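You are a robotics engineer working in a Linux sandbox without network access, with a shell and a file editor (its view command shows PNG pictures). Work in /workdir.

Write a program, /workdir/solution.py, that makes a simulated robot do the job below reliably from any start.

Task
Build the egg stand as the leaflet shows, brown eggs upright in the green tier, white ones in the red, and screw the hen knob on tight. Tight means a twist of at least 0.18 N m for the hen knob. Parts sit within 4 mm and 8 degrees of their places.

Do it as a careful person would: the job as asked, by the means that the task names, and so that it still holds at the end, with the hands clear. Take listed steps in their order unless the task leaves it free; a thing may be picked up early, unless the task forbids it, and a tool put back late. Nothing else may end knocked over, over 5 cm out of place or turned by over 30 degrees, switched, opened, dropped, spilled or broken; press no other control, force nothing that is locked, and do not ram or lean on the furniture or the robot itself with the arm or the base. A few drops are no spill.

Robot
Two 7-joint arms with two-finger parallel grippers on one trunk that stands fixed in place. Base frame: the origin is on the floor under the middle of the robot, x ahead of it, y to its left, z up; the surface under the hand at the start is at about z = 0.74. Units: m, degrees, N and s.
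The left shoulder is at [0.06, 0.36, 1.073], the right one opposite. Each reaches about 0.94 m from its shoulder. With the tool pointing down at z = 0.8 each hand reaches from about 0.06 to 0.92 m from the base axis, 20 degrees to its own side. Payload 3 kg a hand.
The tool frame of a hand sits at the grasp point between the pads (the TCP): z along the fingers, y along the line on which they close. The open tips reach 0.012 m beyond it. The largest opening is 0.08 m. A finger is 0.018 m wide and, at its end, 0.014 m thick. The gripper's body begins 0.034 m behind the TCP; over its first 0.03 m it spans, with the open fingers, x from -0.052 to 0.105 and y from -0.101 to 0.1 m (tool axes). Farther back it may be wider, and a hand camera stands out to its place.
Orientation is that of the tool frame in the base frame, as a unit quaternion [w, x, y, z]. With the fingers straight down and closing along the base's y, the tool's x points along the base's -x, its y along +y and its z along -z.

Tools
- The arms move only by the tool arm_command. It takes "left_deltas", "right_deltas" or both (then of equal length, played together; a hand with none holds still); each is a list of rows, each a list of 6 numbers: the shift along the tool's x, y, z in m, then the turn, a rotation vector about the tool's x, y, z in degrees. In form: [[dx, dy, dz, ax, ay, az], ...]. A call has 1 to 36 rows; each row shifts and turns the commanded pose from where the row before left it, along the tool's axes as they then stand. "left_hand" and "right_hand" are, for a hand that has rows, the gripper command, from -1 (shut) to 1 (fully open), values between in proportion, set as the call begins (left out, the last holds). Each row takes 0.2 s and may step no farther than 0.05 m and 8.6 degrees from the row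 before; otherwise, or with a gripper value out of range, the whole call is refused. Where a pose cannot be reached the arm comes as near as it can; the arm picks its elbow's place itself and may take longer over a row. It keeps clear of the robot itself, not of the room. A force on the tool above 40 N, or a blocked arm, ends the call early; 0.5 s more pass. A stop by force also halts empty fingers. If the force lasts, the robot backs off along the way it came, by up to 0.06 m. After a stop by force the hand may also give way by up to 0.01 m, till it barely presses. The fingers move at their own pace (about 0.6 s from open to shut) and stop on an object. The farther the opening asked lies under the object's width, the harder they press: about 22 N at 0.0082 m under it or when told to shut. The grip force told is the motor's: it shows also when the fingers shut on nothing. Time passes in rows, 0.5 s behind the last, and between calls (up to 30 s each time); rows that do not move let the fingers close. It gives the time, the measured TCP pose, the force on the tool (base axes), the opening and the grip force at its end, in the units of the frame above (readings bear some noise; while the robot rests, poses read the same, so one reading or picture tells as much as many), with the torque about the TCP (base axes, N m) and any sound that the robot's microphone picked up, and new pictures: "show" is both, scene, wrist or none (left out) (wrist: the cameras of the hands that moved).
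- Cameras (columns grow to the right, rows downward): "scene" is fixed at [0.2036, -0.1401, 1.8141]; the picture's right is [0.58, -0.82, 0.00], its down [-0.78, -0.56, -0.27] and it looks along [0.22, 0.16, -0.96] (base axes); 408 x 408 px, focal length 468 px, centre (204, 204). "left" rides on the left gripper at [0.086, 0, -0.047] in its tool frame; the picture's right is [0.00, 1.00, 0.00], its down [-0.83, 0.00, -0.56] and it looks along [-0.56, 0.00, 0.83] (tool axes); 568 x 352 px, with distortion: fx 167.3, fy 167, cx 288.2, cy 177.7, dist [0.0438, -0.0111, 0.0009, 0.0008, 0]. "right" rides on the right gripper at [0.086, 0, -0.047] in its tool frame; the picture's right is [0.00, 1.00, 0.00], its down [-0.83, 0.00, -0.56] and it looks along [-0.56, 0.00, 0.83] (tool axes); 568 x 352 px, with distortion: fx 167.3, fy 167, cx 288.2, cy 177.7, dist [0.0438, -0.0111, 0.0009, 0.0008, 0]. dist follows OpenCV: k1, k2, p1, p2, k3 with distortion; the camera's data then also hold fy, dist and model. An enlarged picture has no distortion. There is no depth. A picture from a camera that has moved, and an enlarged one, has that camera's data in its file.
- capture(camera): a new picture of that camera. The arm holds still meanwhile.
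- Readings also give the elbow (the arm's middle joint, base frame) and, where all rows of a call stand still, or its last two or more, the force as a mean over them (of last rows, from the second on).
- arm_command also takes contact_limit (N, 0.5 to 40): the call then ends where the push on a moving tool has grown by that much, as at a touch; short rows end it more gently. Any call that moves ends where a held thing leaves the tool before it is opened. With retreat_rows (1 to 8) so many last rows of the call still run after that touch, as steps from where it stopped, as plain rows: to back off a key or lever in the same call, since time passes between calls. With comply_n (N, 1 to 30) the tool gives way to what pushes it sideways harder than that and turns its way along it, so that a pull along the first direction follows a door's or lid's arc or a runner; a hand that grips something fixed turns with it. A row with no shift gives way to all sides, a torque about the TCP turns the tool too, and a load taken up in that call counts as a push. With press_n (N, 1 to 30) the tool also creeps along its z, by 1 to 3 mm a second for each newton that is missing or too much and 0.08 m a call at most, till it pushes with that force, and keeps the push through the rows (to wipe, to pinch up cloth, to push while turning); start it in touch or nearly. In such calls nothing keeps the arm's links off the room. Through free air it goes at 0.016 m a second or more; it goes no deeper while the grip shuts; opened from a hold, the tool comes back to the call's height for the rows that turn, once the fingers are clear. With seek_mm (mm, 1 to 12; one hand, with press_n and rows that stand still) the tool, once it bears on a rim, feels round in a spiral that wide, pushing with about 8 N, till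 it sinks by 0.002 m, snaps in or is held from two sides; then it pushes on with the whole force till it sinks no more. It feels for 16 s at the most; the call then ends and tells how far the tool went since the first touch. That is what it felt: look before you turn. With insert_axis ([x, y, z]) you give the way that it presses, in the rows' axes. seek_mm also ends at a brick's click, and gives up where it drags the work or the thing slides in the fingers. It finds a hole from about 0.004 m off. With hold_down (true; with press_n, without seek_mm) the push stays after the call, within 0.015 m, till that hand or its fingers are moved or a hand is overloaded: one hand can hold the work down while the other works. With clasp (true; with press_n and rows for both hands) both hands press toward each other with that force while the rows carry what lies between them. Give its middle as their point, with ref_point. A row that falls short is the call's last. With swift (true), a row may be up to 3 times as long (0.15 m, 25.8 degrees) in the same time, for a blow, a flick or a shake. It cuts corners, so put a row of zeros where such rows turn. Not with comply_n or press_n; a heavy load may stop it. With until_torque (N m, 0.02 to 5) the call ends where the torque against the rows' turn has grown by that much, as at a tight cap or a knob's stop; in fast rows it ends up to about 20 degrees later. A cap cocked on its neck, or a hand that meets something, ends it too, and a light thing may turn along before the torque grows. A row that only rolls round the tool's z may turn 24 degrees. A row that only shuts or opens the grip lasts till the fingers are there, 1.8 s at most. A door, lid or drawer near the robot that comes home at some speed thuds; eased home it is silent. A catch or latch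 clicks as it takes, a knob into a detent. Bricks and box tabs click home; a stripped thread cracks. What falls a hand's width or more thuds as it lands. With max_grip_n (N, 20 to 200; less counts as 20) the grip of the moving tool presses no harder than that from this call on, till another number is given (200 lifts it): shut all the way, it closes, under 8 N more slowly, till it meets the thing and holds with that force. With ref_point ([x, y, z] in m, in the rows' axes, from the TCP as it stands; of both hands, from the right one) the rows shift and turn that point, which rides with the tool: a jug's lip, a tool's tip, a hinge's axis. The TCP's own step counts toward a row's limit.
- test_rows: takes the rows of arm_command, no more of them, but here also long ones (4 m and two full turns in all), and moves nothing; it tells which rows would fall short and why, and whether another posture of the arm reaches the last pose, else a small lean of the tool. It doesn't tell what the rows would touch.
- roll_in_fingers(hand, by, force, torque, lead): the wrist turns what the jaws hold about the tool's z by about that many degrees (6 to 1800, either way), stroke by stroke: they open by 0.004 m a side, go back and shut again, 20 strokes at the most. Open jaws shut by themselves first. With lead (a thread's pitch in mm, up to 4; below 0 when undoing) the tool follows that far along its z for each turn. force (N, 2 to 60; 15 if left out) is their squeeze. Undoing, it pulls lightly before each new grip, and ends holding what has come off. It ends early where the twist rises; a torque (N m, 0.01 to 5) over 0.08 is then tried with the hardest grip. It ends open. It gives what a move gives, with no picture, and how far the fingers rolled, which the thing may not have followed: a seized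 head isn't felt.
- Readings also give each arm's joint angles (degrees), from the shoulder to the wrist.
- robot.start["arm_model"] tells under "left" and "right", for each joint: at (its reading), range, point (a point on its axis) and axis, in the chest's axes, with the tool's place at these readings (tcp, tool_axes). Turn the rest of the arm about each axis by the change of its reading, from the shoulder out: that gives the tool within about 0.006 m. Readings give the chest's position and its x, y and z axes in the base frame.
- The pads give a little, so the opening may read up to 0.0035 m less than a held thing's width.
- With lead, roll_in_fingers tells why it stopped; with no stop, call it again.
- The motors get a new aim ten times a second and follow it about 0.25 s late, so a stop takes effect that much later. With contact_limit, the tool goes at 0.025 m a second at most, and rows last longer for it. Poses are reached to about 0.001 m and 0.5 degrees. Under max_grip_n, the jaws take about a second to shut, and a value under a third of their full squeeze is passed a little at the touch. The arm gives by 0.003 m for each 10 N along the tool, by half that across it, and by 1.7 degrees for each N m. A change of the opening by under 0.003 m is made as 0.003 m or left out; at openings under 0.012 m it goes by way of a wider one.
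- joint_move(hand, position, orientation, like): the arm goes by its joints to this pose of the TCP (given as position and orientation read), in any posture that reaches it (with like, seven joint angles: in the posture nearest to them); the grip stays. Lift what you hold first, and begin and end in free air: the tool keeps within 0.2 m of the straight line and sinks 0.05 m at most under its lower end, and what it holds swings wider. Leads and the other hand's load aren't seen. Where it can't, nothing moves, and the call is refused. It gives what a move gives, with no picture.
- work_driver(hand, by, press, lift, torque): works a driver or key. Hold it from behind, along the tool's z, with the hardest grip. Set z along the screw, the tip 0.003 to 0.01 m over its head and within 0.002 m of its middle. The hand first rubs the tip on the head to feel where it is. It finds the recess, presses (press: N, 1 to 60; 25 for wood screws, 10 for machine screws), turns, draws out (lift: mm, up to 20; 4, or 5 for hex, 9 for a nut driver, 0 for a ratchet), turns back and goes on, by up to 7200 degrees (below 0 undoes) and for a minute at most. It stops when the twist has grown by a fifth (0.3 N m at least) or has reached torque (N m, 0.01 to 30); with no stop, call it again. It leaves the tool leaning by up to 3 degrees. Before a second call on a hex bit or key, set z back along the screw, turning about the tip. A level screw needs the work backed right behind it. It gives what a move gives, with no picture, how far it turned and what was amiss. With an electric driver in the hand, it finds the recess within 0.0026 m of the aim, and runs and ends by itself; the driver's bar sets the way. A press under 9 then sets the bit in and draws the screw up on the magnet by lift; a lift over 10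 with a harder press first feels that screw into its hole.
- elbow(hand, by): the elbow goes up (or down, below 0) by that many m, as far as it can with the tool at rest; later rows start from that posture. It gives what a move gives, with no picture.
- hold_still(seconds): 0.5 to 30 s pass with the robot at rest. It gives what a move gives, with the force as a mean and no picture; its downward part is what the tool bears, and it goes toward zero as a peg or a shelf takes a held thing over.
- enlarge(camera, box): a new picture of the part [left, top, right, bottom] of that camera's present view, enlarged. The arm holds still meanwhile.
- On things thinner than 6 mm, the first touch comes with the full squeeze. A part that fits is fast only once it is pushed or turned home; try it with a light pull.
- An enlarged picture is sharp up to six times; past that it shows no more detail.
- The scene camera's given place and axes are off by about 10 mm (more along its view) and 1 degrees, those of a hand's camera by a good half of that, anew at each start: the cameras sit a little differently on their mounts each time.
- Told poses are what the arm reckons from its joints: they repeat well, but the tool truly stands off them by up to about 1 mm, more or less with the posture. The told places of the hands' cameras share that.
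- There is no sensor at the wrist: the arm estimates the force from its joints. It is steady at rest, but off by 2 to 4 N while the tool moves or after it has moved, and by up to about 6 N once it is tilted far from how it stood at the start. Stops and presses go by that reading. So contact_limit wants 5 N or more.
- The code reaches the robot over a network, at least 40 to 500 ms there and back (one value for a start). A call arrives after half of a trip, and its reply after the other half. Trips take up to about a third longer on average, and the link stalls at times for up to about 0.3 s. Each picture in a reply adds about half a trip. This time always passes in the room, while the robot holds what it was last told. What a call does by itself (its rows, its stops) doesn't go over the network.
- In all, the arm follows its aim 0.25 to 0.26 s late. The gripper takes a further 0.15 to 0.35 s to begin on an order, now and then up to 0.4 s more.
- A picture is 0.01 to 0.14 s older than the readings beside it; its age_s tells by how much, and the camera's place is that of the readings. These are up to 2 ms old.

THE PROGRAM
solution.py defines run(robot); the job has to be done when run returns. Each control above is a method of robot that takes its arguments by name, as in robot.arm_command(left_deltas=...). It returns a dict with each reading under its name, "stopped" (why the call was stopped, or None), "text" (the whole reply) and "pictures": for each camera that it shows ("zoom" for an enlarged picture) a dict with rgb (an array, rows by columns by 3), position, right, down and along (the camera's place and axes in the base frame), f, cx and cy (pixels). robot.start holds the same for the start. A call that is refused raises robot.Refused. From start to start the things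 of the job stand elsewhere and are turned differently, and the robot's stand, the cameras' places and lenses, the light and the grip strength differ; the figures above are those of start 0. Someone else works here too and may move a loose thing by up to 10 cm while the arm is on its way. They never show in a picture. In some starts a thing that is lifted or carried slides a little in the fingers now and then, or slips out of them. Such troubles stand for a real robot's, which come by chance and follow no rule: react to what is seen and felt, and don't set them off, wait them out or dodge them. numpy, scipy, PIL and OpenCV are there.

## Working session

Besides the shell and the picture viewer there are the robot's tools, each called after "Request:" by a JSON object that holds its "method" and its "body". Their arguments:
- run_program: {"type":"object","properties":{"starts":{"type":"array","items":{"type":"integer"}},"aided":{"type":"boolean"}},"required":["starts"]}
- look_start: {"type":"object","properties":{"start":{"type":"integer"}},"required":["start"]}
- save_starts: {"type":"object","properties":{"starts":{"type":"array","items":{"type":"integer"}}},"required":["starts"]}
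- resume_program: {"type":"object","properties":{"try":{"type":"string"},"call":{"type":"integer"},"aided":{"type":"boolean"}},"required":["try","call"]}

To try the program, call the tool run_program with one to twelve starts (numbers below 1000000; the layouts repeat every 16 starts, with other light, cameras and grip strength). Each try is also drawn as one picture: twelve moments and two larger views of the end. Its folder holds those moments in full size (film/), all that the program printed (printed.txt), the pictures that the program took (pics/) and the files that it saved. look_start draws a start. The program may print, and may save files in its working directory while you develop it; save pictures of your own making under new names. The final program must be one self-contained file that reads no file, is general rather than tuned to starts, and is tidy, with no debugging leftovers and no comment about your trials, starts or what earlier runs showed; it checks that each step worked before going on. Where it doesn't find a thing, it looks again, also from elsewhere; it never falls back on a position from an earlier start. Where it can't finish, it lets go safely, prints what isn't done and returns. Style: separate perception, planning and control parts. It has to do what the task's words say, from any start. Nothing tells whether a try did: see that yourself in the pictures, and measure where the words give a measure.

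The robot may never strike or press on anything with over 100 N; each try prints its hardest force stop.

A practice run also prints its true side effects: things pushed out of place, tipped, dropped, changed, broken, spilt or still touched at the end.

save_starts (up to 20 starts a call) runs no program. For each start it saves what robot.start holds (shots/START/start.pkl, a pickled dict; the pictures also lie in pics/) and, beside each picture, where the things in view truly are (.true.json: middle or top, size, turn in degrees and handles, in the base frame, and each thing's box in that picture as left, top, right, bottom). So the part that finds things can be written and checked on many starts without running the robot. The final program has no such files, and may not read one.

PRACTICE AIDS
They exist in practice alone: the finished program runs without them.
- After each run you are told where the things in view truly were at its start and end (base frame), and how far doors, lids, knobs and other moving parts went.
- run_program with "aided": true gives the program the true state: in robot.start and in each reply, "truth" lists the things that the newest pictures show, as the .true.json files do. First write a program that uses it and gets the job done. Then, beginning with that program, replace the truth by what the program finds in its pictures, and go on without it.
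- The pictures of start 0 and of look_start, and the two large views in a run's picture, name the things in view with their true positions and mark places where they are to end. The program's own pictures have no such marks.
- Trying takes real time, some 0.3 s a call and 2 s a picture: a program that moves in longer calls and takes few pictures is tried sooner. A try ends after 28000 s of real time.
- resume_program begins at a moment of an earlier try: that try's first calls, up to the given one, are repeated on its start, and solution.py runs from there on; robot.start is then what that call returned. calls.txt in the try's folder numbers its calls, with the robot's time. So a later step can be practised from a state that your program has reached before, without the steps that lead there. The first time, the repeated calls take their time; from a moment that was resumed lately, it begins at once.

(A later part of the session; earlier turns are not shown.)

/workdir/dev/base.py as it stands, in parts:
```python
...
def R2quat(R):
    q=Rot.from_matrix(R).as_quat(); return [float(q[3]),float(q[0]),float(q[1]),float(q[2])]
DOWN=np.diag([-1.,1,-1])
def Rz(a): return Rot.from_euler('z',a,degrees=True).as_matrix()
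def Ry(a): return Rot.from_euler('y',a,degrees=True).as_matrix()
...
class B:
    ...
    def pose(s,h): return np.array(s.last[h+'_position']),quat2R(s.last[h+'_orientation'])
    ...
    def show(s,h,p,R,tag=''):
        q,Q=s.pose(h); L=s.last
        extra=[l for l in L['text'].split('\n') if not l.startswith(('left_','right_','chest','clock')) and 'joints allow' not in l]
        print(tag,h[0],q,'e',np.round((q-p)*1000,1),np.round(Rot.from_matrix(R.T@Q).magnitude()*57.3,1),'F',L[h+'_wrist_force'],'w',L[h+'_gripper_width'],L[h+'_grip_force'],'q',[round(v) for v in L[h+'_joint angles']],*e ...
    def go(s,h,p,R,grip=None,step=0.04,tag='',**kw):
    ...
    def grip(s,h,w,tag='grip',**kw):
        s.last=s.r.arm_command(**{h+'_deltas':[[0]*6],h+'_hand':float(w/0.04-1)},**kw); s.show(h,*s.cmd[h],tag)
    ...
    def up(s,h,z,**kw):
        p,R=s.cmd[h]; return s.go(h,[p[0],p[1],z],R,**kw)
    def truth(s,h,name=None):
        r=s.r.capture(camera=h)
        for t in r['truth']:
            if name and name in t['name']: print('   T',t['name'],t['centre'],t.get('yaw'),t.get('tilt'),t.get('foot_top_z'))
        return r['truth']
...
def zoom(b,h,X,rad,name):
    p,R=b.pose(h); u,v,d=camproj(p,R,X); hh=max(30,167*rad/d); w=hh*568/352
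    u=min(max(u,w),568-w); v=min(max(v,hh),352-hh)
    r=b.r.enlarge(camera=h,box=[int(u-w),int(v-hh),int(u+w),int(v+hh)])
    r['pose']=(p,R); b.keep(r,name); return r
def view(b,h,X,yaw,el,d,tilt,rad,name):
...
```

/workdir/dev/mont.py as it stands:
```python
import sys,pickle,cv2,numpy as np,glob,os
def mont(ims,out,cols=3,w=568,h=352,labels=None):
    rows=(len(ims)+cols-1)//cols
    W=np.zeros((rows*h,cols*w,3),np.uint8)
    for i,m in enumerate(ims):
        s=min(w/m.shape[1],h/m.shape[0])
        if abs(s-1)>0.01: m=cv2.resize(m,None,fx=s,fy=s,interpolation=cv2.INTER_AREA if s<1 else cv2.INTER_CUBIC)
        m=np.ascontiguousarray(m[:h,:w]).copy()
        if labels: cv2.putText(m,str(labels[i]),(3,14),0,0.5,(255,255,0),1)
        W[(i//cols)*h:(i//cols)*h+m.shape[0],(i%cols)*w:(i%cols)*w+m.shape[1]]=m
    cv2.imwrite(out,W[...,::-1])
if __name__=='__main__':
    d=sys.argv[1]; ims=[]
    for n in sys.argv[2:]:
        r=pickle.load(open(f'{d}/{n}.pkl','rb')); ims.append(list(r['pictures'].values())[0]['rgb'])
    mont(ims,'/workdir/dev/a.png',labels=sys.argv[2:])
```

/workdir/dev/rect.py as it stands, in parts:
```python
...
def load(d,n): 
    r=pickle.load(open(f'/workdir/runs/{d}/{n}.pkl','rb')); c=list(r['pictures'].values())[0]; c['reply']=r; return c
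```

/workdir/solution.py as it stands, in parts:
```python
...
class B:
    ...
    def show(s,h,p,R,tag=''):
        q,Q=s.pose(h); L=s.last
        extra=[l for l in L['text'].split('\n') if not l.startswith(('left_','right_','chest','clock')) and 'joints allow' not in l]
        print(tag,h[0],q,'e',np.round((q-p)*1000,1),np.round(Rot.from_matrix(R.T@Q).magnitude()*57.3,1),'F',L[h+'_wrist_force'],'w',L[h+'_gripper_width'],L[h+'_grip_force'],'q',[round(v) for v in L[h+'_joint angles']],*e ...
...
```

```bash
cd /workdir; cat >> dev/base.py <<'E'
class Kin:
    def __init__(s,m,chest):
        s.at=np.radians(m['at']); s.lim=np.radians(m['range']); s.pt=np.array(m['point'])+chest; s.ax=np.array(m['axis']); s.ax/=np.linalg.norm(s.ax,axis=1)[:,None]
        s.tcp=np.array(m['tcp'])+chest; s.R=np.array(m['tool_axes']).T
    def fk(s,q):
        R=np.eye(3); t=np.zeros(3); P=[];A=[]
        for i in range(7):
            p=R@s.pt[i]+t; a=R@s.ax[i]; P.append(p);A.append(a)
            Q=Rot.from_rotvec(a*(q[i]-s.at[i])).as_matrix(); R=Q@R; t=Q@(t-p)+p
        return R@s.tcp+t,R@s.R,np.array(P),np.array(A)
    def ik(s,p,R,q,it=100):
        q=np.array(q,float)
        for _ in range(it):
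            x,Q,P,A=s.fk(q); e=np.r_[p-x,0.3*Rot.from_matrix(R@Q.T).as_rotvec()]
            J=np.r_[np.cross(A,x-P).T,0.3*A.T]
            Ji=J.T@np.linalg.inv(J@J.T+1e-4*np.eye(6))
            g=np.zeros(7); g[2]=-0.3*q[2]
            d=Ji@e+(np.eye(7)-Ji@J)@g; d*=min(1,0.3/np.abs(d).max())
            q=np.clip(q+d,s.lim[:,0]+0.05,s.lim[:,1]-0.05)
        return q,np.linalg.norm(e)
def jmove(b,h,p,R,q7=0):
    k=Kin(b.model[h],np.array([0,0,1.073]))
    q,e=k.ik(np.array(p),R,np.radians([0,10,0,120,0,50,q7]))
    t=b.last['clock']
    b.last=b.r.joint_move(hand=h,position=[float(v) for v in p],orientation=R2quat(R),like=[float(v) for v in np.degrees(q)])
    b.cmd[h]=(np.array(p),R); b.show(h,np.array(p),R,'jm %s %.4f dt %.1f'%(np.round(np.degrees(q)),e,b.last['clock']-t))
E
python3 -c "
import pickle
print('MODEL=',pickle.load(open('shots/0/start.pkl','rb'))['arm_model'])" > dev/model0.py
cat dev/base.py dev/model0.py > solution.py; cat >> solution.py <<'E'
def run(robot):
    b=B(robot); b.model=MODEL
    print('arm_model' in robot.start)
    L='left';Rr='right'
    F=np.array([0.561,0.136])
    R=Rz(-90)@Ry(-32)@DOWN
    P=np.array([0.392,0.0195,0.7655])
    jmove(b,L,[0.39,0.3,1.05],Rz(-90)@DOWN,-90)
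    b.go(L,[*P[:2],1.0],R,tag='above',grip=0.6)
    b.go(L,P,R,tag='at',step=0.02)
    b.grip(L,0,max_grip_n=20)
    b.up(L,1.0)
    R=Rz(90)@Ry(58)@DOWN
    jmove(b,L,[0.5,0.36,1.0],R,60)
    b.up(L,0.80,tag='low'); b.truth(L,'hen')
    b.up(L,0.779,tag='down',step=0.005)
    b.grip(L,0.07)
    b.up(L,0.95)
    T=[t for t in b.truth(L,'hen') if t['name']=='hen knob'][0]
    c=np.array(T['centre']); y=T['yaw']
    jmove(b,L,[*c[:2],0.95],Rz(0)@DOWN)
    view(b,L,c,0,0,0.15,0,0.04,'hen_up_top')
    view(b,L,c,0,60,0.17,15,0.04,'hen_up_a')
    view(b,L,c,80,60,0.17,15,0.04,'hen_up_b')
    ax=c+0.001*np.array([np.cos(np.radians(y)),np.sin(np.radians(y)),0])
    R=Rz(y)@DOWN
    b.go(L,[*ax[:2],0.9],R,grip=0.4)
    b.up(L,0.749+0.031,tag='at'); b.grip(L,0)
    b.up(L,0.97); zoom(b,L,b.cmd[L][0],0.04,'hen_in'); b.truth(L,'hen')
    R=Rz(120)@DOWN
    jmove(b,L,[*F,1.0],R,90)
    b.up(L,0.945); zoom(b,L,[*F,0.92],0.04,'hen_over'); b.truth(L,'hen')
    print('MARK')
    b.up(L,0.92,contact_limit=6,tag='touch'); b.truth(L,'hen')
    zoom(b,L,[*F,0.92],0.04,'hen_on')
    for k in range(9):
        b.last=robot.arm_command(left_deltas=[[0,0,0,0,0,10]]*2,press_n=5); b.show(L,*b.cmd[L],'turn'); print(b.last['left_ft_torque'])
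    b.cmd[L]=b.pose(L)
    b.truth(L,'hen')
    b.grip(L,0.06); b.truth(L,'hen'); zoom(b,L,[*F,0.92],0.04,'hen_rel')
E
```

```text
(no output)
```

Request:
{"method": "resume_program", "body": {"try": "007_start0", "call": 166, "aided": true}}

```text
start 0: the program ran to its end; ended at 437 s after 51 calls; force stops 0; side effects: none; picture: runs/009_start0/film.png
truly, at the start (base frame, m): egg stand foot middle [0.561, 0.136, 0.827], turned -111.0 degrees; short collar middle [0.35, 0.291, 0.758], turned 30.0 degrees; large egg tier middle [0.54, 0.4, 0.761], turned -45.0 degrees; breakfast egg middle [0.432, 0.13, 0.777], turned -3.0 degrees; breakfast egg middle [0.344, -0.182, 0.777], turned 35.0 degrees; breakfast egg middle [0.505, -0.115, 0.781], turned -90.0 degrees; breakfast egg middle [0.674, -0.102, 0.768], turned 100.0 degrees; long collar middle [0.53, 0.26, 0.769], turned -90.0 degrees; small egg tier middle [0.385, 0.4, 0.761], turned -90.0 degrees; breakfast egg middle [0.365, -0.115, 0.781], turned -90.0 degrees; breakfast egg middle [0.435, -0.077, 0.781], turned -90.0 degrees; breakfast egg middle [0.622, 0.0, 0.777], turned 116.0 degrees; breakfast egg middle [0.575, -0.152, 0.781], turned -90.0 degrees; short collar middle [0.311, 0.02, 0.758], turned 175.0 degrees; hen knob middle [0.393, 0.022, 0.762], turned 180.0 degrees; egg stand leaflet middle [0.801, 0.197, 0.873], turned -92.0 degrees
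truly, at the end (base frame, m): egg stand foot middle [0.561, 0.136, 0.827], turned -111.0 degrees; short collar middle [0.56, 0.136, 0.776], turned 30.0 degrees; large egg tier middle [0.561, 0.136, 0.797], turned -107.0 degrees; breakfast egg middle [0.5, 0.154, 0.808], turned -77.0 degrees; breakfast egg middle [0.542, 0.075, 0.808], turned 103.0 degrees; breakfast egg middle [0.622, 0.118, 0.808], turned 73.0 degrees; breakfast egg middle [0.579, 0.197, 0.809], turned -4.0 degrees; long collar middle [0.561, 0.136, 0.829], turned -152.0 degrees; small egg tier middle [0.634, -0.135, 0.781], turned 62.0 degrees; breakfast egg middle [0.682, -0.122, 0.772], turned 104.0 degrees; breakfast egg middle [0.623, -0.081, 0.785], turned -165.0 degrees; breakfast egg middle [0.622, 0.002, 0.777], turned 113.0 degrees; breakfast egg middle [0.577, -0.151, 0.78], turned -78.0 degrees; short collar middle [0.562, 0.135, 0.858], turned 156.0 degrees; hen knob middle [0.561, 0.136, 0.927], turned -60.0 degrees; egg stand parts board middle [0.47, 0.16, 0.751], turned -90.0 degrees
.  52. 116.] 0.1434 dt 5.6 l [0.5608 0.1356 1.0003] e [-0.2 -0.4  0.3] 0.5 F [-1.8, 2.5, -1.4] w 0.0245 21.9 q [102, 31, -84, 122, 37, 60, 118] stops so far: 2, the hardest at 75 N
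   T hen knob [0.562, 0.134, 0.943] 120.0 0 [0.913, 0.973]
MARK
touch l [0.561  0.1364 0.9346] e [ 0.   0.4 14.6] 0.1 F [-0.7, 1.2, -1.7] w 0.0248 22.2 q [96, 41, -77, 123, 49, 58, 111] stops so far: 2, the hardest at 75 N stopped in row 1 (left hand): the force on the tool changed by as much as was asked; the commanded pose now lies on the row's line, as far along as the tool got
   T hen knob [0.562, 0.134, 0.933] 120.0 0 [0.903, 0.963]
turn l [0.5608 0.1361 0.9316] e [-0.2 -0.3 -3. ] 19.8 F [-2.3, 2.7, -1.2] w 0.0248 21.7 q [95, 37, -75, 124, 45, 55, 94] stops so far: 2, the hardest at 75 N
[-0.02, -0.02, 0.14]
turn l [0.5612 0.1371 0.9298] e [ 0.2  0.7 -4.8] 40.0 F [-4.9, 3.8, 3.4] w 0.0248 21.9 q [92, 33, -72, 124, 41, 52, 76] stops so far: 2, the hardest at 75 N
[0.2, -0.02, 0.07]
turn l [0.5614 0.137  0.9298] e [ 0.4  0.6 -4.8] 60.0 F [-3.6, 5.8, 4.2] w 0.0245 21.6 q [90, 30, -68, 125, 36, 50, 59] stops so far: 2, the hardest at 75 N
[-0.02, -0.04, 0.1]
turn l [0.5616 0.1367 0.9297] e [ 0.6  0.3 -4.9] 80.2 F [-0.8, 3.7, 3.8] w 0.0245 22.0 q [87, 26, -65, 125, 32, 48, 42] stops so far: 2, the hardest at 75 N
[-0.01, 0.01, 0.18]
turn l [0.5617 0.1361 0.9295] e [ 0.7 -0.3 -5.1] 100.1 F [-0.9, 4.3, 3.3] w 0.0245 21.7 q [84, 23, -61, 125, 28, 46, 25] stops so far: 2, the hardest at 75 N
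[-0.07, -0.03, -0.02]
turn l [0.5617 0.1357 0.9294] e [ 0.7 -0.7 -5.2] 120.1 F [0.0, 3.6, 3.2] w 0.0245 22.0 q [80, 20, -57, 126, 24, 45, 7] stops so far: 2, the hardest at 75 N
[0.05, 0.11, 0.1]
turn l [0.5617 0.1357 0.9294] e [ 0.7 -0.7 -5.2] 140.2 F [-1.9, 2.2, 4.2] w 0.0245 22.2 q [76, 18, -52, 126, 21, 44, -11] stops so far: 2, the hardest at 75 N
[0.14, 0.12, 0.17]
turn l [0.5615 0.1355 0.9293] e [ 0.5 -0.9 -5.3] 160.3 F [-1.6, 1.2, 3.6] w 0.0245 21.4 q [72, 17, -48, 126, 18, 43, -29] stops so far: 2, the hardest at 75 N
[-0.14, -0.12, 0.1]
turn l [0.5613 0.1353 0.9293] e [ 0.3 -1.1 -5.3] 179.8 F [-2.1, -0.3, 3.3] w 0.0248 22.0 q [68, 16, -44, 126, 16, 43, -47] stops so far: 2, the hardest at 75 N
[-0.06, -0.08, 0.08]
   T hen knob [0.561, 0.136, 0.927] -60.0 0 [0.898, 0.957]
grip l [0.561  0.1356 0.927 ] e [-0.3  0.3 -2.3] 0.5 F [-0.2, 2.2, -0.6] w 0.0598 0.0 q [68, 16, -44, 126, 16, 43, -47] stops so far: 2, the hardest at 75 N
   T hen knob [0.561, 0.136, 0.927] -60.0 0 [0.898, 0.957]
```

```bash
cd /workdir; sed 's/stops so far.*75 N//' runs/009_start0/printed.txt | head -14 | cut -c1-250; tail -3 runs/009_start0/calls.txt; python3 dev/mont.py runs/009_start0 hen_up_top hen_up_a hen_up_b hen_in hen_over hen_rel
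```

```text
True
jm [ 10. -38.   0. 157.  -0.  61. -80.] 0.0000 dt 7.6 l [0.3902 0.2999 1.0503] e [ 0.2 -0.1  0.3] 0.2 F [-1.1, 0.8, -0.2] w 0.0382 0.1 q [11, -38, 0, 157, 0, 61, -79] 
above l [0.3918 0.0199 0.9992] e [-0.2  0.4 -0.8] 0.5 F [0.7, 3.0, -2.3] w 0.0644 0.0 q [42, -12, 1, 149, 51, 30, -88] 
at l [0.392  0.0201 0.7646] e [ 0.   0.6 -0.9] 0.4 F [-3.1, 0.5, -2.2] w 0.0644 0.1 q [43, 26, 2, 136, 106, 21, -147] 
grip l [0.3918 0.0201 0.7647] e [-0.2  0.6 -0.8] 0.1 F [-2.1, 1.4, -1.9] w 0.0392 21.9 q [43, 26, 2, 136, 106, 22, -148] 
jm [-20.   0.  -0. 136.  54.  79.  41.] 0.0000 dt 5.0 l [0.5005 0.3602 1.0003] e [0.5 0.2 0.3] 0.3 F [-0.7, 0.3, -3.5] w 0.0392 22.2 q [-14, 0, -6, 136, 54, 79, 41] 
low l [0.5005 0.3594 0.7994] e [ 0.5 -0.6 -0.6] 0.3 F [-1.6, 3.8, -2.1] w 0.0392 22.2 q [-19, 28, 1, 132, 62, 66, 21] 
   T hen knob [0.501, 0.357, 0.801] -7.0 2 [0.771, 0.832]
down l [0.4999 0.3601 0.7785] e [-0.1  0.1 -0.5] 0.1 F [-0.8, 4.0, -2.0] w 0.0392 21.4 q [-19, 32, 1, 131, 63, 64, 19] 
grip l [0.4999 0.3601 0.7787] e [-0.1  0.1 -0.3] 0.1 F [-0.8, 4.1, -1.5] w 0.0706 0.0 q [-19, 32, 1, 131, 63, 64, 19] 
   T hen knob [0.499, 0.357, 0.778] -7.0 0 [0.749, 0.808]
jm [  0.  -8.   0. 147.  -0.  40.   0.] 0.0000 dt 3.2 l [0.4992 0.3567 0.95  ] e [ 0.2 -0.3  0. ] 0.2 F [0.1, 2.7, -0.9] w 0.0706 0.1 q [0, -8, 0, 147, 0, 40, 0] 
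at l [0.5005 0.3568 0.7802] e [ 0.5 -0.1  0.2] 0.2 F [-2.2, 1.7, -0.3] w 0.0565 0.1 q [3, 20, -2, 147, 3, 13, -9] 
grip l [0.5004 0.357  0.7803] e [0.4 0.1 0.3] 0.2 F [-2.2, 1.5, -0.1] w 0.0248 21.6 q [3, 20, -2, 147, 3, 13, -9] 
215 435.1 s arm_command
216 435.6 s capture
217 436.3 s enlarge
```

View /workdir/dev/a.png

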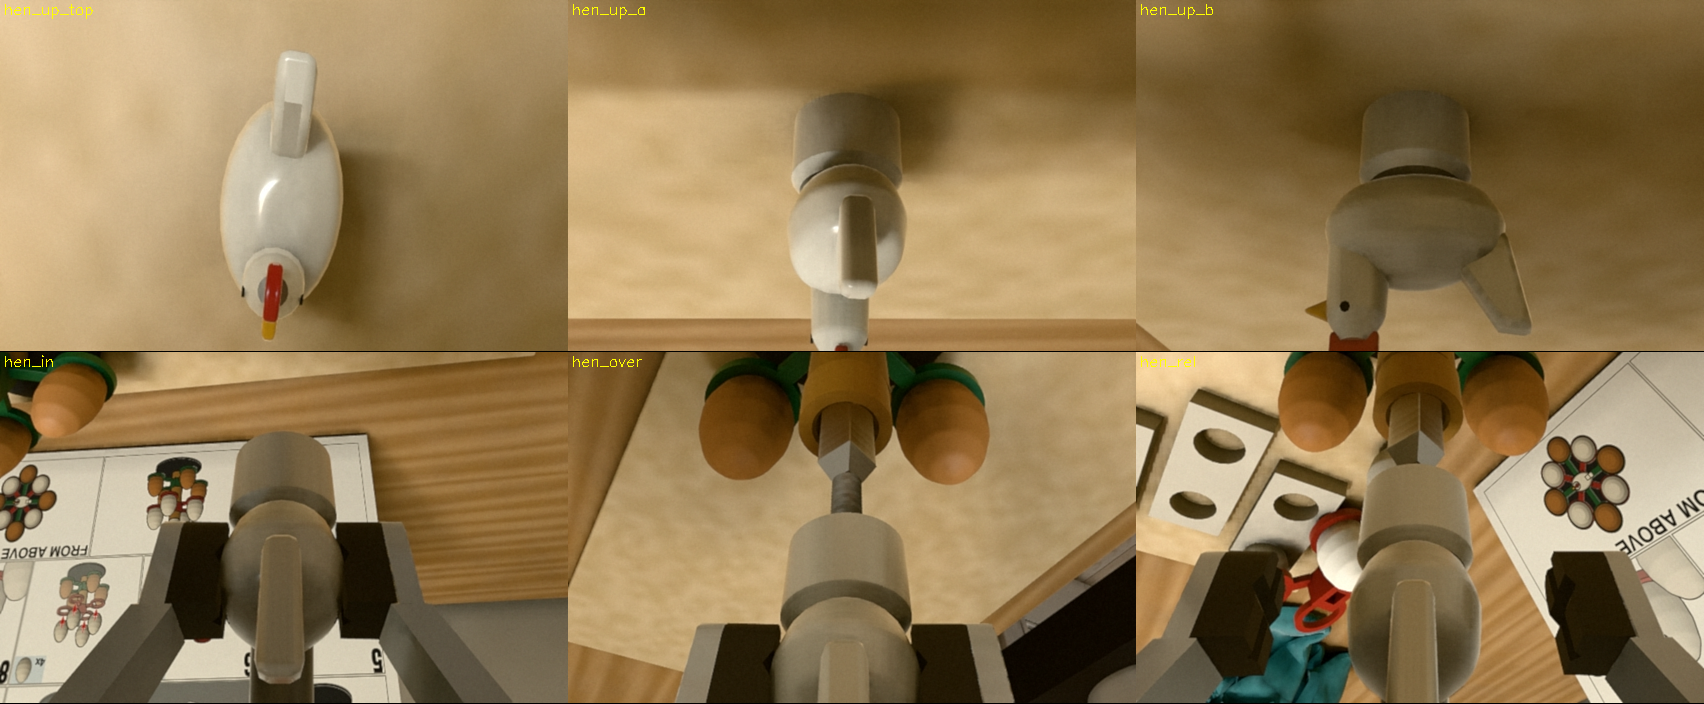

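```bash
cd /workdir; python3 - <<'E'
s=open('solution.py').read()
s=s[:s.index("    view(b,L,c,0,0,0.15")]
s=s.replace("and 'joints allow' not in l]","and 'joints allow' not in l and 'stops so' not in l]")
s+='''    ax=c+0.001*np.array([np.cos(np.radians(y)),np.sin(np.radians(y)),0])
    R=Rz(y)@DOWN
    b.go(L,[*ax[:2],0.9],R,grip=0.4)
    b.up(L,0.749+0.031,tag='at'); b.grip(L,0)
    b.up(L,0.97)
    R=Rz(40)@DOWN
    jmove(b,L,[*F,1.0],R,60)
    b.up(L,0.945)
    print('MARK')
    b.up(L,0.925,contact_limit=8,tag='touch'); b.truth(L,'hen')
    b.last=robot.arm_command(left_deltas=[[0,0,0,0,0,0]]*8,press_n=6); b.show(L,*b.cmd[L],'press')
    b.cmd[L]=(np.array([*F,b.pose(L)[0][2]]),R)
    for k in range(16):
        t0=robot.hold_still(seconds=0.5)['left_ft_torque']
        z0=b.pose(L)[0][2]
        b.last=robot.arm_command(left_deltas=[[0,0,0.00125/36,0,0,10]]*18,until_torque=0.25); tq=b.last['left_ft_torque']; txt=b.last['stopped']
        a=Rot.from_matrix(R.T@b.pose(L)[1]).magnitude()*57.3
        h=robot.hold_still(seconds=1)
        print(k,'z',z0,b.pose(L)[0][2],'ang %.1f'%a,t0[2],tq[2],h['left_ft_torque'][2],h['left_wrist_force'],b.last['left_gripper_width'],txt)
        if txt: break
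        b.last=robot.arm_command(left_deltas=[[0]*6],left_hand=0.5)
        z=b.pose(L)[0][2]
        b.last=robot.arm_command(left_deltas=[[0,0,0,0,0,-22.5]]*8)
        b.last=robot.arm_command(left_deltas=[[0]*6],left_hand=-1)
    b.truth(L,'hen'); b.truth(L,'foot')
    for k in range(8):
        b.last=robot.arm_command(left_deltas=[[0,0,0,0,0,1]]*3+[[0]*6]*4); 
        print('more',round(Rot.from_matrix(R.T@b.pose(L)[1]).magnitude()*57.3,1),b.last['left_ft_torque'][2],robot.hold_still(seconds=1)['left_ft_torque'][2],b.last['left_gripper_width'],[l for l in b.last['text'].split('\\n') if 'heard' in l])
        if k%2: 
            T=b.truth(L); print([(t['name'],t['yaw']) for t in T if t['name'] in('hen knob','egg stand foot')])
    b.grip(L,0.06)
    print(robot.hold_still(seconds=1)['left_ft_torque'])
    print([t for t in b.truth(L) if 'hen' in t['name']])
'''
open('solution.py','w').write(s)
E
```

```text
(no output)
```

Request:
{"method": "resume_program", "body": {"try": "007_start0", "call": 166, "aided": true}}

```text
start 0: the program ran to its end; ended at 520 s after 74 calls; force stops 1, the hardest at 40 N; side effects: none; picture: runs/010_start0/film.png
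truly, at the start (base frame, m): egg stand foot middle [0.561, 0.136, 0.827], turned -111.0 degrees; short collar middle [0.35, 0.291, 0.758], turned 30.0 degrees; large egg tier middle [0.54, 0.4, 0.761], turned -45.0 degrees; breakfast egg middle [0.432, 0.13, 0.777], turned -3.0 degrees; breakfast egg middle [0.344, -0.182, 0.777], turned 35.0 degrees; breakfast egg middle [0.505, -0.115, 0.781], turned -90.0 degrees; breakfast egg middle [0.674, -0.102, 0.768], turned 100.0 degrees; long collar middle [0.53, 0.26, 0.769], turned -90.0 degrees; small egg tier middle [0.385, 0.4, 0.761], turned -90.0 degrees; breakfast egg middle [0.365, -0.115, 0.781], turned -90.0 degrees; breakfast egg middle [0.435, -0.077, 0.781], turned -90.0 degrees; breakfast egg middle [0.622, 0.0, 0.777], turned 116.0 degrees; breakfast egg middle [0.575, -0.152, 0.781], turned -90.0 degrees; short collar middle [0.311, 0.02, 0.758], turned 175.0 degrees; hen knob middle [0.393, 0.022, 0.762], turned 180.0 degrees; egg stand leaflet middle [0.801, 0.197, 0.873], turned -92.0 degrees
truly, at the end (base frame, m): egg stand foot middle [0.561, 0.136, 0.827], turned -111.0 degrees; short collar middle [0.56, 0.136, 0.776], turned 30.0 degrees; large egg tier middle [0.561, 0.136, 0.797], turned -107.0 degrees; breakfast egg middle [0.5, 0.155, 0.808], turned -77.0 degrees; breakfast egg middle [0.542, 0.075, 0.808], turned 103.0 degrees; breakfast egg middle [0.622, 0.118, 0.808], turned 73.0 degrees; breakfast egg middle [0.58, 0.197, 0.809], turned -4.0 degrees; long collar middle [0.561, 0.136, 0.829], turned -152.0 degrees; small egg tier middle [0.634, -0.135, 0.781], turned 61.0 degrees; breakfast egg middle [0.682, -0.122, 0.772], turned 103.0 degrees; breakfast egg middle [0.623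, -0.081, 0.785], turned -166.0 degrees; breakfast egg middle [0.622, 0.002, 0.777], turned 113.0 degrees; breakfast egg middle [0.577, -0.151, 0.78], turned -77.0 degrees; short collar middle [0.562, 0.136, 0.858], turned 155.0 degrees; hen knob middle [0.385, 0.041, 0.762], turned -158.0 degrees; egg stand parts board middle [0.47, 0.16, 0.751], turned -90.0 degrees
 0.7788] e [ 0.3  0.  -0.2] 0.1 F [-0.3, 1.1, -2.4] w 0.0695 0.0 q [3, 34, -21, 130, 71, 74, 15]
   T hen knob [0.389, 0.042, 0.762] -158.0 89 [0.746, 0.778]
jm [ 44.  -5.   0. 144.  -0.  41.  44.] 0.0000 dt 3.4 l [0.389  0.0414 0.9497] e [ 0.  -0.6 -0.3] 0.3 F [1.4, 2.7, -1.0] w 0.0695 0.1 q [37, -4, 7, 144, 0, 40, 44]
at l [0.3892 0.0424 0.7872] e [1.1 0.8 7.2] 0.4 F [-1.5, 1.6, -0.4] w 0.0554 0.1 q [38, 20, 5, 144, -6, 16, -110] stopped in row 3 (left hand): the force on the tool passed its limit at 40 N (the readings are from after the stop); the commanded pose is now the measured one
grip l [0.3896 0.0416 0.7874] e [ 0.4 -0.8  0.2] 0.0 F [-0.7, 2.4, 0.7] w 0.0 17.0 q [38, 20, 5, 144, -6, 16, -110]
jm [ 24.   5.   0. 124.  -0.  52.  64.] 0.0000 dt 5.4 l [0.5614 0.136  0.9993] e [ 0.4  0.  -0.7] 0.1 F [-2.6, 1.4, -1.2] w 0.0 17.0 q [21, 5, 3, 124, 0, 52, 64]
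MARK
touch l [0.5614 0.1357 0.9244] e [ 0.4 -0.3 -0.6] 0.0 F [-1.0, 2.5, -1.3] w 0.0 17.2 q [21, 12, 3, 127, -1, 41, 65]
   T hen knob [0.385, 0.041, 0.762] -158.0 89 [0.746, 0.778]
press l [0.5613 0.1359 0.9172] e [ 0.3 -0.1 -7.8] 0.0 F [-0.4, 0.8, 5.0] w 0.0 17.3 q [21, 13, 3, 127, -1, 40, 65]
0 z 0.9172 0.917 ang 179.8 0.04 0.14 0.13 [-1.9, -1.2, 4.3] 0.0 None
1 z 0.9149 0.9149 ang 179.7 0.08 0.05 0.03 [-0.8, 0.9, -0.5] 0.0072 None
2 z 0.9146 0.9144 ang 179.8 0.13 0.13 0.12 [-1.5, 2.5, 0.7] 0.0072 None
3 z 0.9145 0.9145 ang 179.9 0.21 0.15 0.11 [-1.0, 2.3, -0.7] 0.0072 None
4 z 0.9148 0.9148 ang 141.8 0.05 0.11 0.1 [-0.7, 0.6, -0.5] 0.0072 stopped in row 16 (left hand): the torque grew by the amount asked; the commanded pose is now the measured one
   T hen knob [0.385, 0.041, 0.762] -158.0 89 [0.746, 0.778]
   T egg stand foot [0.561, 0.136, 0.827] -111.0 0 [0.749, 0.905]
more 144.8 0.15 0.13 0.0072 []
more 148.0 0.19 0.16 0.0072 []
[('egg stand foot', -111.0), ('hen knob', -158.0)]
more 150.8 0.16 0.17 0.0072 []
more 153.9 0.16 0.15 0.0072 []
[('egg stand foot', -111.0), ('hen knob', -158.0)]
more 156.7 0.09 0.08 0.0072 []
more 160.0 0.04 0.03 0.0072 []
[('egg stand foot', -111.0), ('hen knob', -158.0)]
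more 162.8 0.04 0.06 0.0072 []
more 165.8 0.16 0.15 0.0072 []
[('egg stand foot', -111.0), ('hen knob', -158.0)]
grip l [0.5609 0.1361 0.9148] e [-0.1  0.1 -2.4] 165.8 F [-1.8, 1.7, -0.9] w 0.0605 0.0 q [2, 14, 23, 127, -9, 40, -96]
[-0.19, -0.11, 0.16]
[{'name': 'hen knob', 'centre': [0.385, 0.041, 0.762], 'size': [0.047, 0.027, 0.059], 'yaw': -158.0, 'tilt': 89, 'foot_top_z': [0.746, 0.778]}]
```

```bash
cd /workdir; sed -n '/MARK/,$p' runs/010_start0/printed.txt | cut -c1-220 | head -12
```

```text
MARK
touch l [0.5614 0.1357 0.9244] e [ 0.4 -0.3 -0.6] 0.0 F [-1.0, 2.5, -1.3] w 0.0 17.2 q [21, 12, 3, 127, -1, 41, 65]
   T hen knob [0.385, 0.041, 0.762] -158.0 89 [0.746, 0.778]
press l [0.5613 0.1359 0.9172] e [ 0.3 -0.1 -7.8] 0.0 F [-0.4, 0.8, 5.0] w 0.0 17.3 q [21, 13, 3, 127, -1, 40, 65]
0 z 0.9172 0.917 ang 179.8 0.04 0.14 0.13 [-1.9, -1.2, 4.3] 0.0 None
1 z 0.9149 0.9149 ang 179.7 0.08 0.05 0.03 [-0.8, 0.9, -0.5] 0.0072 None
2 z 0.9146 0.9144 ang 179.8 0.13 0.13 0.12 [-1.5, 2.5, 0.7] 0.0072 None
3 z 0.9145 0.9145 ang 179.9 0.21 0.15 0.11 [-1.0, 2.3, -0.7] 0.0072 None
4 z 0.9148 0.9148 ang 141.8 0.05 0.11 0.1 [-0.7, 0.6, -0.5] 0.0072 stopped in row 16 (left hand): the torque grew by the amount asked; the commanded pose is now the measured one
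   T hen knob [0.385, 0.041, 0.762] -158.0 89 [0.746, 0.778]
   T egg stand foot [0.561, 0.136, 0.827] -111.0 0 [0.749, 0.905]
more 144.8 0.15 0.13 0.0072 []
```

```bash
cd /workdir; head -9 runs/010_start0/printed.txt | cut -c1-220
```

```text
True
jm [ 10. -38.   0. 157.  -0.  61. -80.] 0.0000 dt 7.6 l [0.3902 0.2999 1.0503] e [ 0.2 -0.1  0.3] 0.2 F [-1.1, 0.8, -0.2] w 0.0382 0.1 q [11, -38, 0, 157, 0, 61, -79]
above l [0.3918 0.0199 0.9992] e [-0.2  0.4 -0.8] 0.5 F [0.7, 3.0, -2.3] w 0.0644 0.0 q [42, -12, 1, 149, 51, 30, -88]
at l [0.392  0.0201 0.7646] e [ 0.   0.6 -0.9] 0.4 F [-3.1, 0.5, -2.2] w 0.0644 0.1 q [43, 26, 2, 136, 106, 21, -147]
grip l [0.3918 0.0201 0.7647] e [-0.2  0.6 -0.8] 0.1 F [-2.1, 1.4, -1.9] w 0.0392 21.9 q [43, 26, 2, 136, 106, 22, -148]
 l [0.3923 0.0197 0.8972] e [   0.3    0.2 -102.8] 0.4 F [0.3, 3.9, -2.0] w 0.0 14.8 q [43, 3, 3, 147, 76, 22, -114] stopped in row 4 (left hand): the held thing left the tool; the commanded pose is now the measured one
jm [-20.   0.  -0. 136.  54.  79.  41.] 0.0000 dt 4.9 l [0.5005 0.3598 0.9991] e [ 0.5 -0.2 -0.9] 0.1 F [-0.2, 2.3, -2.6] w 0.0 15.4 q [8, 0, -28, 136, 54, 79, 41]
low l [0.5001 0.3598 0.7996] e [ 0.1 -0.2 -0.4] 0.1 F [0.5, 1.5, -1.1] w 0.0 15.4 q [4, 31, -22, 131, 70, 75, 17]
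   T hen knob [0.389, 0.042, 0.762] -158.0 89 [0.746, 0.778]
```

```bash
cd /workdir; python3 - <<'E'
s=open('solution.py').read()
a=s.index("    R=Rz(-90)@Ry(-32)@DOWN\n    P="); b=s.index("    b.up(L,0.80,tag='low')")
s=s[:a]+'''    jmove(b,L,[0.39,0.3,1.05],Rz(-90)@DOWN,-90)
    b.go(L,[0.39,0.02,1.0],Rz(-90)@Ry(-32)@DOWN,grip=0.6)
    def hen(): return [t for t in b.truth(L) if t['name']=='hen knob'][0]
    for k,off in enumerate([-0.0025,-0.0025,0.0,0.003,-0.005,-0.0025,0.0]):
        T=hen(); y=T['yaw']; c=np.array(T['centre']); u=Rz(y-90)@[1,0,0]; f=Rz(y)@[1,0,0]
        R=Rz(y+90)@Ry(-32)@DOWN
        P=c+off*u+0.001*f; P[2]=0.7655
        b.go(L,[*P[:2],0.85],R,grip=0.6); b.go(L,P,R,step=0.02,contact_limit=15)
        b.grip(L,0,max_grip_n=20)
        b.up(L,0.79); T0=hen(); b.up(L,0.92); b.up(L,0.79); robot.hold_still(seconds=5); T1=hen()
        print('TRY',off,P,T['centre'],T['yaw'],'|',T0['centre'],T0['yaw'],T0['tilt'],'|',T1['centre'],T1['yaw'],T1['tilt'],b.last['left_gripper_width'])
        if k<6:
            b.up(L,0.7665); b.grip(L,0.064); b.up(L,0.85)
    b.up(L,1.0)
    R=Rz(90)@Ry(58)@DOWN
    jmove(b,L,[0.5,0.36,1.0],R,60)
    if b.last['left_gripper_width']<0.01: return
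'''+s[b:]
s=s.replace("    b.up(L,0.945)\n","    b.up(L,0.945)\n    if b.last['left_gripper_width']<0.01: return\n")
s=s.replace("    c=np.array(T['centre']); y=T['yaw']\n","    c=np.array(T['centre']); y=T['yaw']\n    if T['tilt']>3: return\n")
open('solution.py','w').write(s)
E
```

```text
(no output)
```

Request:
{"method": "resume_program", "body": {"try": "007_start0", "call": 166, "aided": true}}

```text
start 0: the program ran to its end; ended at 800 s after 208 calls; force stops 0; side effects: none; picture: runs/011_start0/film.png
truly, at the start (base frame, m): egg stand foot middle [0.561, 0.136, 0.827], turned -111.0 degrees; short collar middle [0.35, 0.291, 0.758], turned 30.0 degrees; large egg tier middle [0.54, 0.4, 0.761], turned -45.0 degrees; breakfast egg middle [0.432, 0.13, 0.777], turned -3.0 degrees; breakfast egg middle [0.344, -0.182, 0.777], turned 35.0 degrees; breakfast egg middle [0.505, -0.115, 0.781], turned -90.0 degrees; breakfast egg middle [0.674, -0.102, 0.768], turned 100.0 degrees; long collar middle [0.53, 0.26, 0.769], turned -90.0 degrees; small egg tier middle [0.385, 0.4, 0.761], turned -90.0 degrees; breakfast egg middle [0.365, -0.115, 0.781], turned -90.0 degrees; breakfast egg middle [0.435, -0.077, 0.781], turned -90.0 degrees; breakfast egg middle [0.622, 0.0, 0.777], turned 116.0 degrees; breakfast egg middle [0.575, -0.152, 0.781], turned -90.0 degrees; short collar middle [0.311, 0.02, 0.758], turned 175.0 degrees; hen knob middle [0.393, 0.022, 0.762], turned 180.0 degrees; egg stand leaflet middle [0.801, 0.197, 0.873], turned -92.0 degrees
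truly, at the end (base frame, m): egg stand foot middle [0.561, 0.136, 0.827], turned -113.0 degrees; short collar middle [0.56, 0.136, 0.776], turned 29.0 degrees; large egg tier middle [0.561, 0.136, 0.797], turned -108.0 degrees; breakfast egg middle [0.5, 0.156, 0.808], turned -78.0 degrees; breakfast egg middle [0.541, 0.075, 0.808], turned 102.0 degrees; breakfast egg middle [0.622, 0.116, 0.808], turned 72.0 degrees; breakfast egg middle [0.581, 0.196, 0.809], turned -6.0 degrees; long collar middle [0.56, 0.136, 0.829], turned -153.0 degrees; small egg tier middle [0.634, -0.135, 0.781], turned 61.0 degrees; breakfast egg middle [0.683, -0.122, 0.772], turned 103.0 degrees; breakfast egg middle [0.624, -0.081, 0.784], turned -166.0 degrees; breakfast egg middle [0.622, 0.002, 0.777], turned 113.0 degrees; breakfast egg middle [0.577, -0.151, 0.78], turned -76.0 degrees; short collar middle [0.562, 0.135, 0.858], turned 154.0 degrees; hen knob middle [0.56, 0.135, 0.92], turned 38.0 degrees; egg stand parts board middle [0.47, 0.16, 0.751], turned -90.0 degrees
47, -2, 14, -5]
jm [ 24.   5.   0. 124.  -0.  52.  64.] 0.0000 dt 2.9 l [0.5612 0.1361 1.0002] e [0.2 0.1 0.2] 0.1 F [0.2, 3.6, -2.4] w 0.0248 22.2 q [24, 5, 0, 124, 0, 52, 64]
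MARK
touch l [0.562  0.136  0.9344] e [1.  0.  9.4] 0.3 F [-2.9, 2.0, -1.0] w 0.0248 21.8 q [24, 11, 0, 126, 0, 43, 64] stopped in row 1 (left hand): the force on the tool changed by as much as was asked; the commanded pose now lies on the row's line, as far along as the tool got
   T hen knob [0.561, 0.135, 0.933] 40.0 1 [0.903, 0.963]
press l [0.562  0.1371 0.9293] e [ 0.   1.1 -5.1] 0.2 F [-2.8, 5.9, 6.7] w 0.0248 22.3 q [24, 11, 0, 127, 0, 42, 64]
0 z 0.9293 0.9289 ang 179.8 0.11 0.07 0.07 [-5.8, 0.3, 6.0] 0.0248 None
1 z 0.9266 0.9259 ang 179.9 0.09 0.06 0.06 [-1.5, -1.8, -4.6] 0.0252 None
2 z 0.9264 0.9259 ang 179.9 0.13 0.14 0.18 [1.8, 2.7, 0.2] 0.0248 None
3 z 0.9266 0.9259 ang 179.8 0.09 0.22 0.15 [-0.3, 0.7, -0.6] 0.0248 None
4 z 0.9268 0.9259 ang 179.8 0.06 0.1 0.07 [-1.5, 3.4, 0.1] 0.0248 None
5 z 0.9263 0.9256 ang 180.0 0.0 0.1 0.11 [0.5, 0.8, -3.3] 0.0248 None
6 z 0.9263 0.9259 ang 179.9 0.07 0.06 0.08 [-2.8, 0.5, -1.5] 0.0245 None
7 z 0.9263 0.9258 ang 180.0 0.02 0.05 0.03 [-1.6, 1.8, -4.7] 0.0248 None
8 z 0.9267 0.926 ang 180.0 0.09 0.04 0.04 [-0.6, 0.6, 0.2] 0.0248 None
9 z 0.9266 0.926 ang 180.0 0.13 0.07 0.05 [-1.4, 0.6, 0.4] 0.0248 None
10 z 0.9265 0.9258 ang 179.9 0.21 0.09 0.08 [-0.1, 1.5, -3.3] 0.0252 None
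11 z 0.9262 0.9257 ang 179.9 0.15 0.12 0.09 [-1.1, 1.9, -3.9] 0.0252 None
12 z 0.9263 0.9264 ang 2.3 0.1 0.07 0.05 [0.0, 1.7, -0.8] 0.0252 stopped in row 2 (left hand): the torque grew by the amount asked; the commanded pose is now the measured one
   T hen knob [0.561, 0.136, 0.92] 44.0 0 [0.891, 0.95]
   T egg stand foot [0.561, 0.136, 0.827] -111.0 0 [0.749, 0.905]
more 4.3 0.41 0.42 0.0248 []
more 7.2 0.53 0.47 0.0248 []
[('egg stand foot', -111.0), ('hen knob', 40.0)]
more 10.1 0.57 0.53 0.0256 []
more 13.1 0.5 0.46 0.0256 []
[('egg stand foot', -112.0), ('hen knob', 39.0)]
more 16.1 0.53 0.41 0.0263 []
more 19.3 0.58 0.57 0.0259 []
[('egg stand foot', -112.0), ('hen knob', 39.0)]
more 21.9 0.64 0.64 0.0266 []
more 24.9 0.71 0.65 0.0277 []
[('egg stand foot', -113.0), ('hen knob', 38.0)]
grip l [0.561 0.136 0.926] e [ 0.   0.  -3.3] 25.8 F [0.9, 1.0, 0.0] w 0.0598 0.0 q [18, 12, 6, 127, -2, 41, 39]
[0.01, 0.13, 0.11]
[{'name': 'hen knob', 'centre': [0.56, 0.135, 0.92], 'size': [0.047, 0.027, 0.059], 'yaw': 38.0, 'tilt': 0, 'foot_top_z': [0.891, 0.95]}]
```

```bash
cd /workdir; grep -v '^grip' runs/011_start0/printed.txt | cut -c1-220 | head -22
```

```text
True
jm [ 10. -38.   0. 157.  -0.  61. -80.] 0.0000 dt 7.6 l [0.3902 0.2999 1.0503] e [ 0.2 -0.1  0.3] 0.2 F [-1.1, 0.8, -0.2] w 0.0382 0.1 q [11, -38, 0, 157, 0, 61, -79]
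TRY -0.0025 [0.392  0.0195 0.7655] [0.393, 0.022, 0.762] 180.0 | [0.392, 0.022, 0.787] -178.0 89 | [0.392, 0.022, 0.787] -178.0 89 0.0396
TRY -0.0025 [0.39108786 0.01946662 0.7655    ] [0.392, 0.022, 0.762] -178.0 | [0.391, 0.022, 0.787] -177.0 89 | [0.392, 0.023, 0.787] -173.0 89 0.0389
TRY 0.0 [0.39000745 0.02287813 0.7655    ] [0.391, 0.023, 0.762] -173.0 | [0.39, 0.023, 0.787] -171.0 90 | [0.39, 0.023, 0.786] -171.0 90 0.04
TRY 0.003 [0.38854301 0.02580663 0.7655    ] [0.39, 0.023, 0.762] -171.0 | [0.389, 0.024, 0.787] -166.0 90 | [0.389, 0.024, 0.787] -166.0 90 0.0392
TRY -0.005 [0.38923931 0.0189066  0.7655    ] [0.389, 0.024, 0.762] -166.0 | [0.388, 0.023, 0.787] -164.0 89 | [0.388, 0.023, 0.786] -164.0 89 0.0392
 l [0.3885 0.0234 0.7896] e [-0.2  3.1 -0.4] 0.2 F [-0.3, 0.2, -2.7] w 0.04 21.9 q [46, 22, 2, 137, 124, 15, -148]
TRY -0.0025 [0.38872783 0.02032121 0.7655    ] [0.389, 0.023, 0.762] -164.0 | [0.388, 0.024, 0.786] -163.0 89 | [0.388, 0.023, 0.786] -163.0 89 0.04
 l [0.386  0.0262 0.9202] e [-1.   3.5  0.2] 0.2 F [-0.3, 1.1, -3.3] w 0.04 21.7 q [40, -1, 11, 150, 84, 12, -103]
 l [0.3869 0.0258 0.7892] e [-0.1  3.1 -0.8] 0.2 F [-0.8, 0.4, 0.2] w 0.0396 21.6 q [43, 22, 5, 137, 127, 14, -150]
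TRY 0.0 [0.3870437  0.02270763 0.7655    ] [0.388, 0.023, 0.762] -163.0 | [0.387, 0.024, 0.787] -160.0 90 | [0.387, 0.024, 0.787] -160.0 90 0.0396
 l [0.3865 0.0257 0.9996] e [-0.5  3.  -0.4] 0.2 F [-0.4, 2.8, -2.1] w 0.0396 22.2 q [34, -15, 14, 154, 57, 20, -75]
jm [-20.   0.  -0. 136.  54.  79.  41.] 0.0000 dt 4.7 l [0.5001 0.3602 0.9998] e [ 0.1  0.2 -0.2] 0.2 F [-0.8, 1.5, -1.3] w 0.0396 21.5 q [-16, 0, -4, 136, 54, 79, 41]
low l [0.5002 0.3593 0.8005] e [ 0.2 -0.7  0.5] 0.2 F [-0.2, 1.3, -0.7] w 0.0396 21.6 q [-19, 28, 1, 132, 62, 65, 21]
   T hen knob [0.501, 0.356, 0.799] -6.0 3 [0.768, 0.829]
down l [0.5008 0.3598 0.7804] e [ 0.8 -0.2  1.4] 0.2 F [-1.9, 1.0, 2.7] w 0.0392 20.9 q [-19, 31, 1, 131, 62, 64, 19]
   T hen knob [0.499, 0.357, 0.778] -7.0 0 [0.749, 0.808]
jm [  0.  -8.   0. 147.  -0.  40.   0.] 0.0000 dt 3.2 l [0.4991 0.3568 0.9499] e [ 0.1 -0.2 -0.1] 0.3 F [-1.8, 1.8, -2.3] w 0.0702 0.1 q [-1, -8, 2, 148, 0, 40, 0]
at l [0.5001 0.3569 0.7797] e [ 0.1  0.  -0.3] 0.4 F [-1.2, -0.1, -0.4] w 0.0562 0.1 q [-1, 20, 1, 147, -2, 14, -5]
jm [ 24.   5.   0. 124.  -0.  52.  64.] 0.0000 dt 2.9 l [0.5612 0.1361 1.0002] e [0.2 0.1 0.2] 0.1 F [0.2, 3.6, -2.4] w 0.0248 22.2 q [24, 5, 0, 124, 0, 52, 64]
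MARK
```

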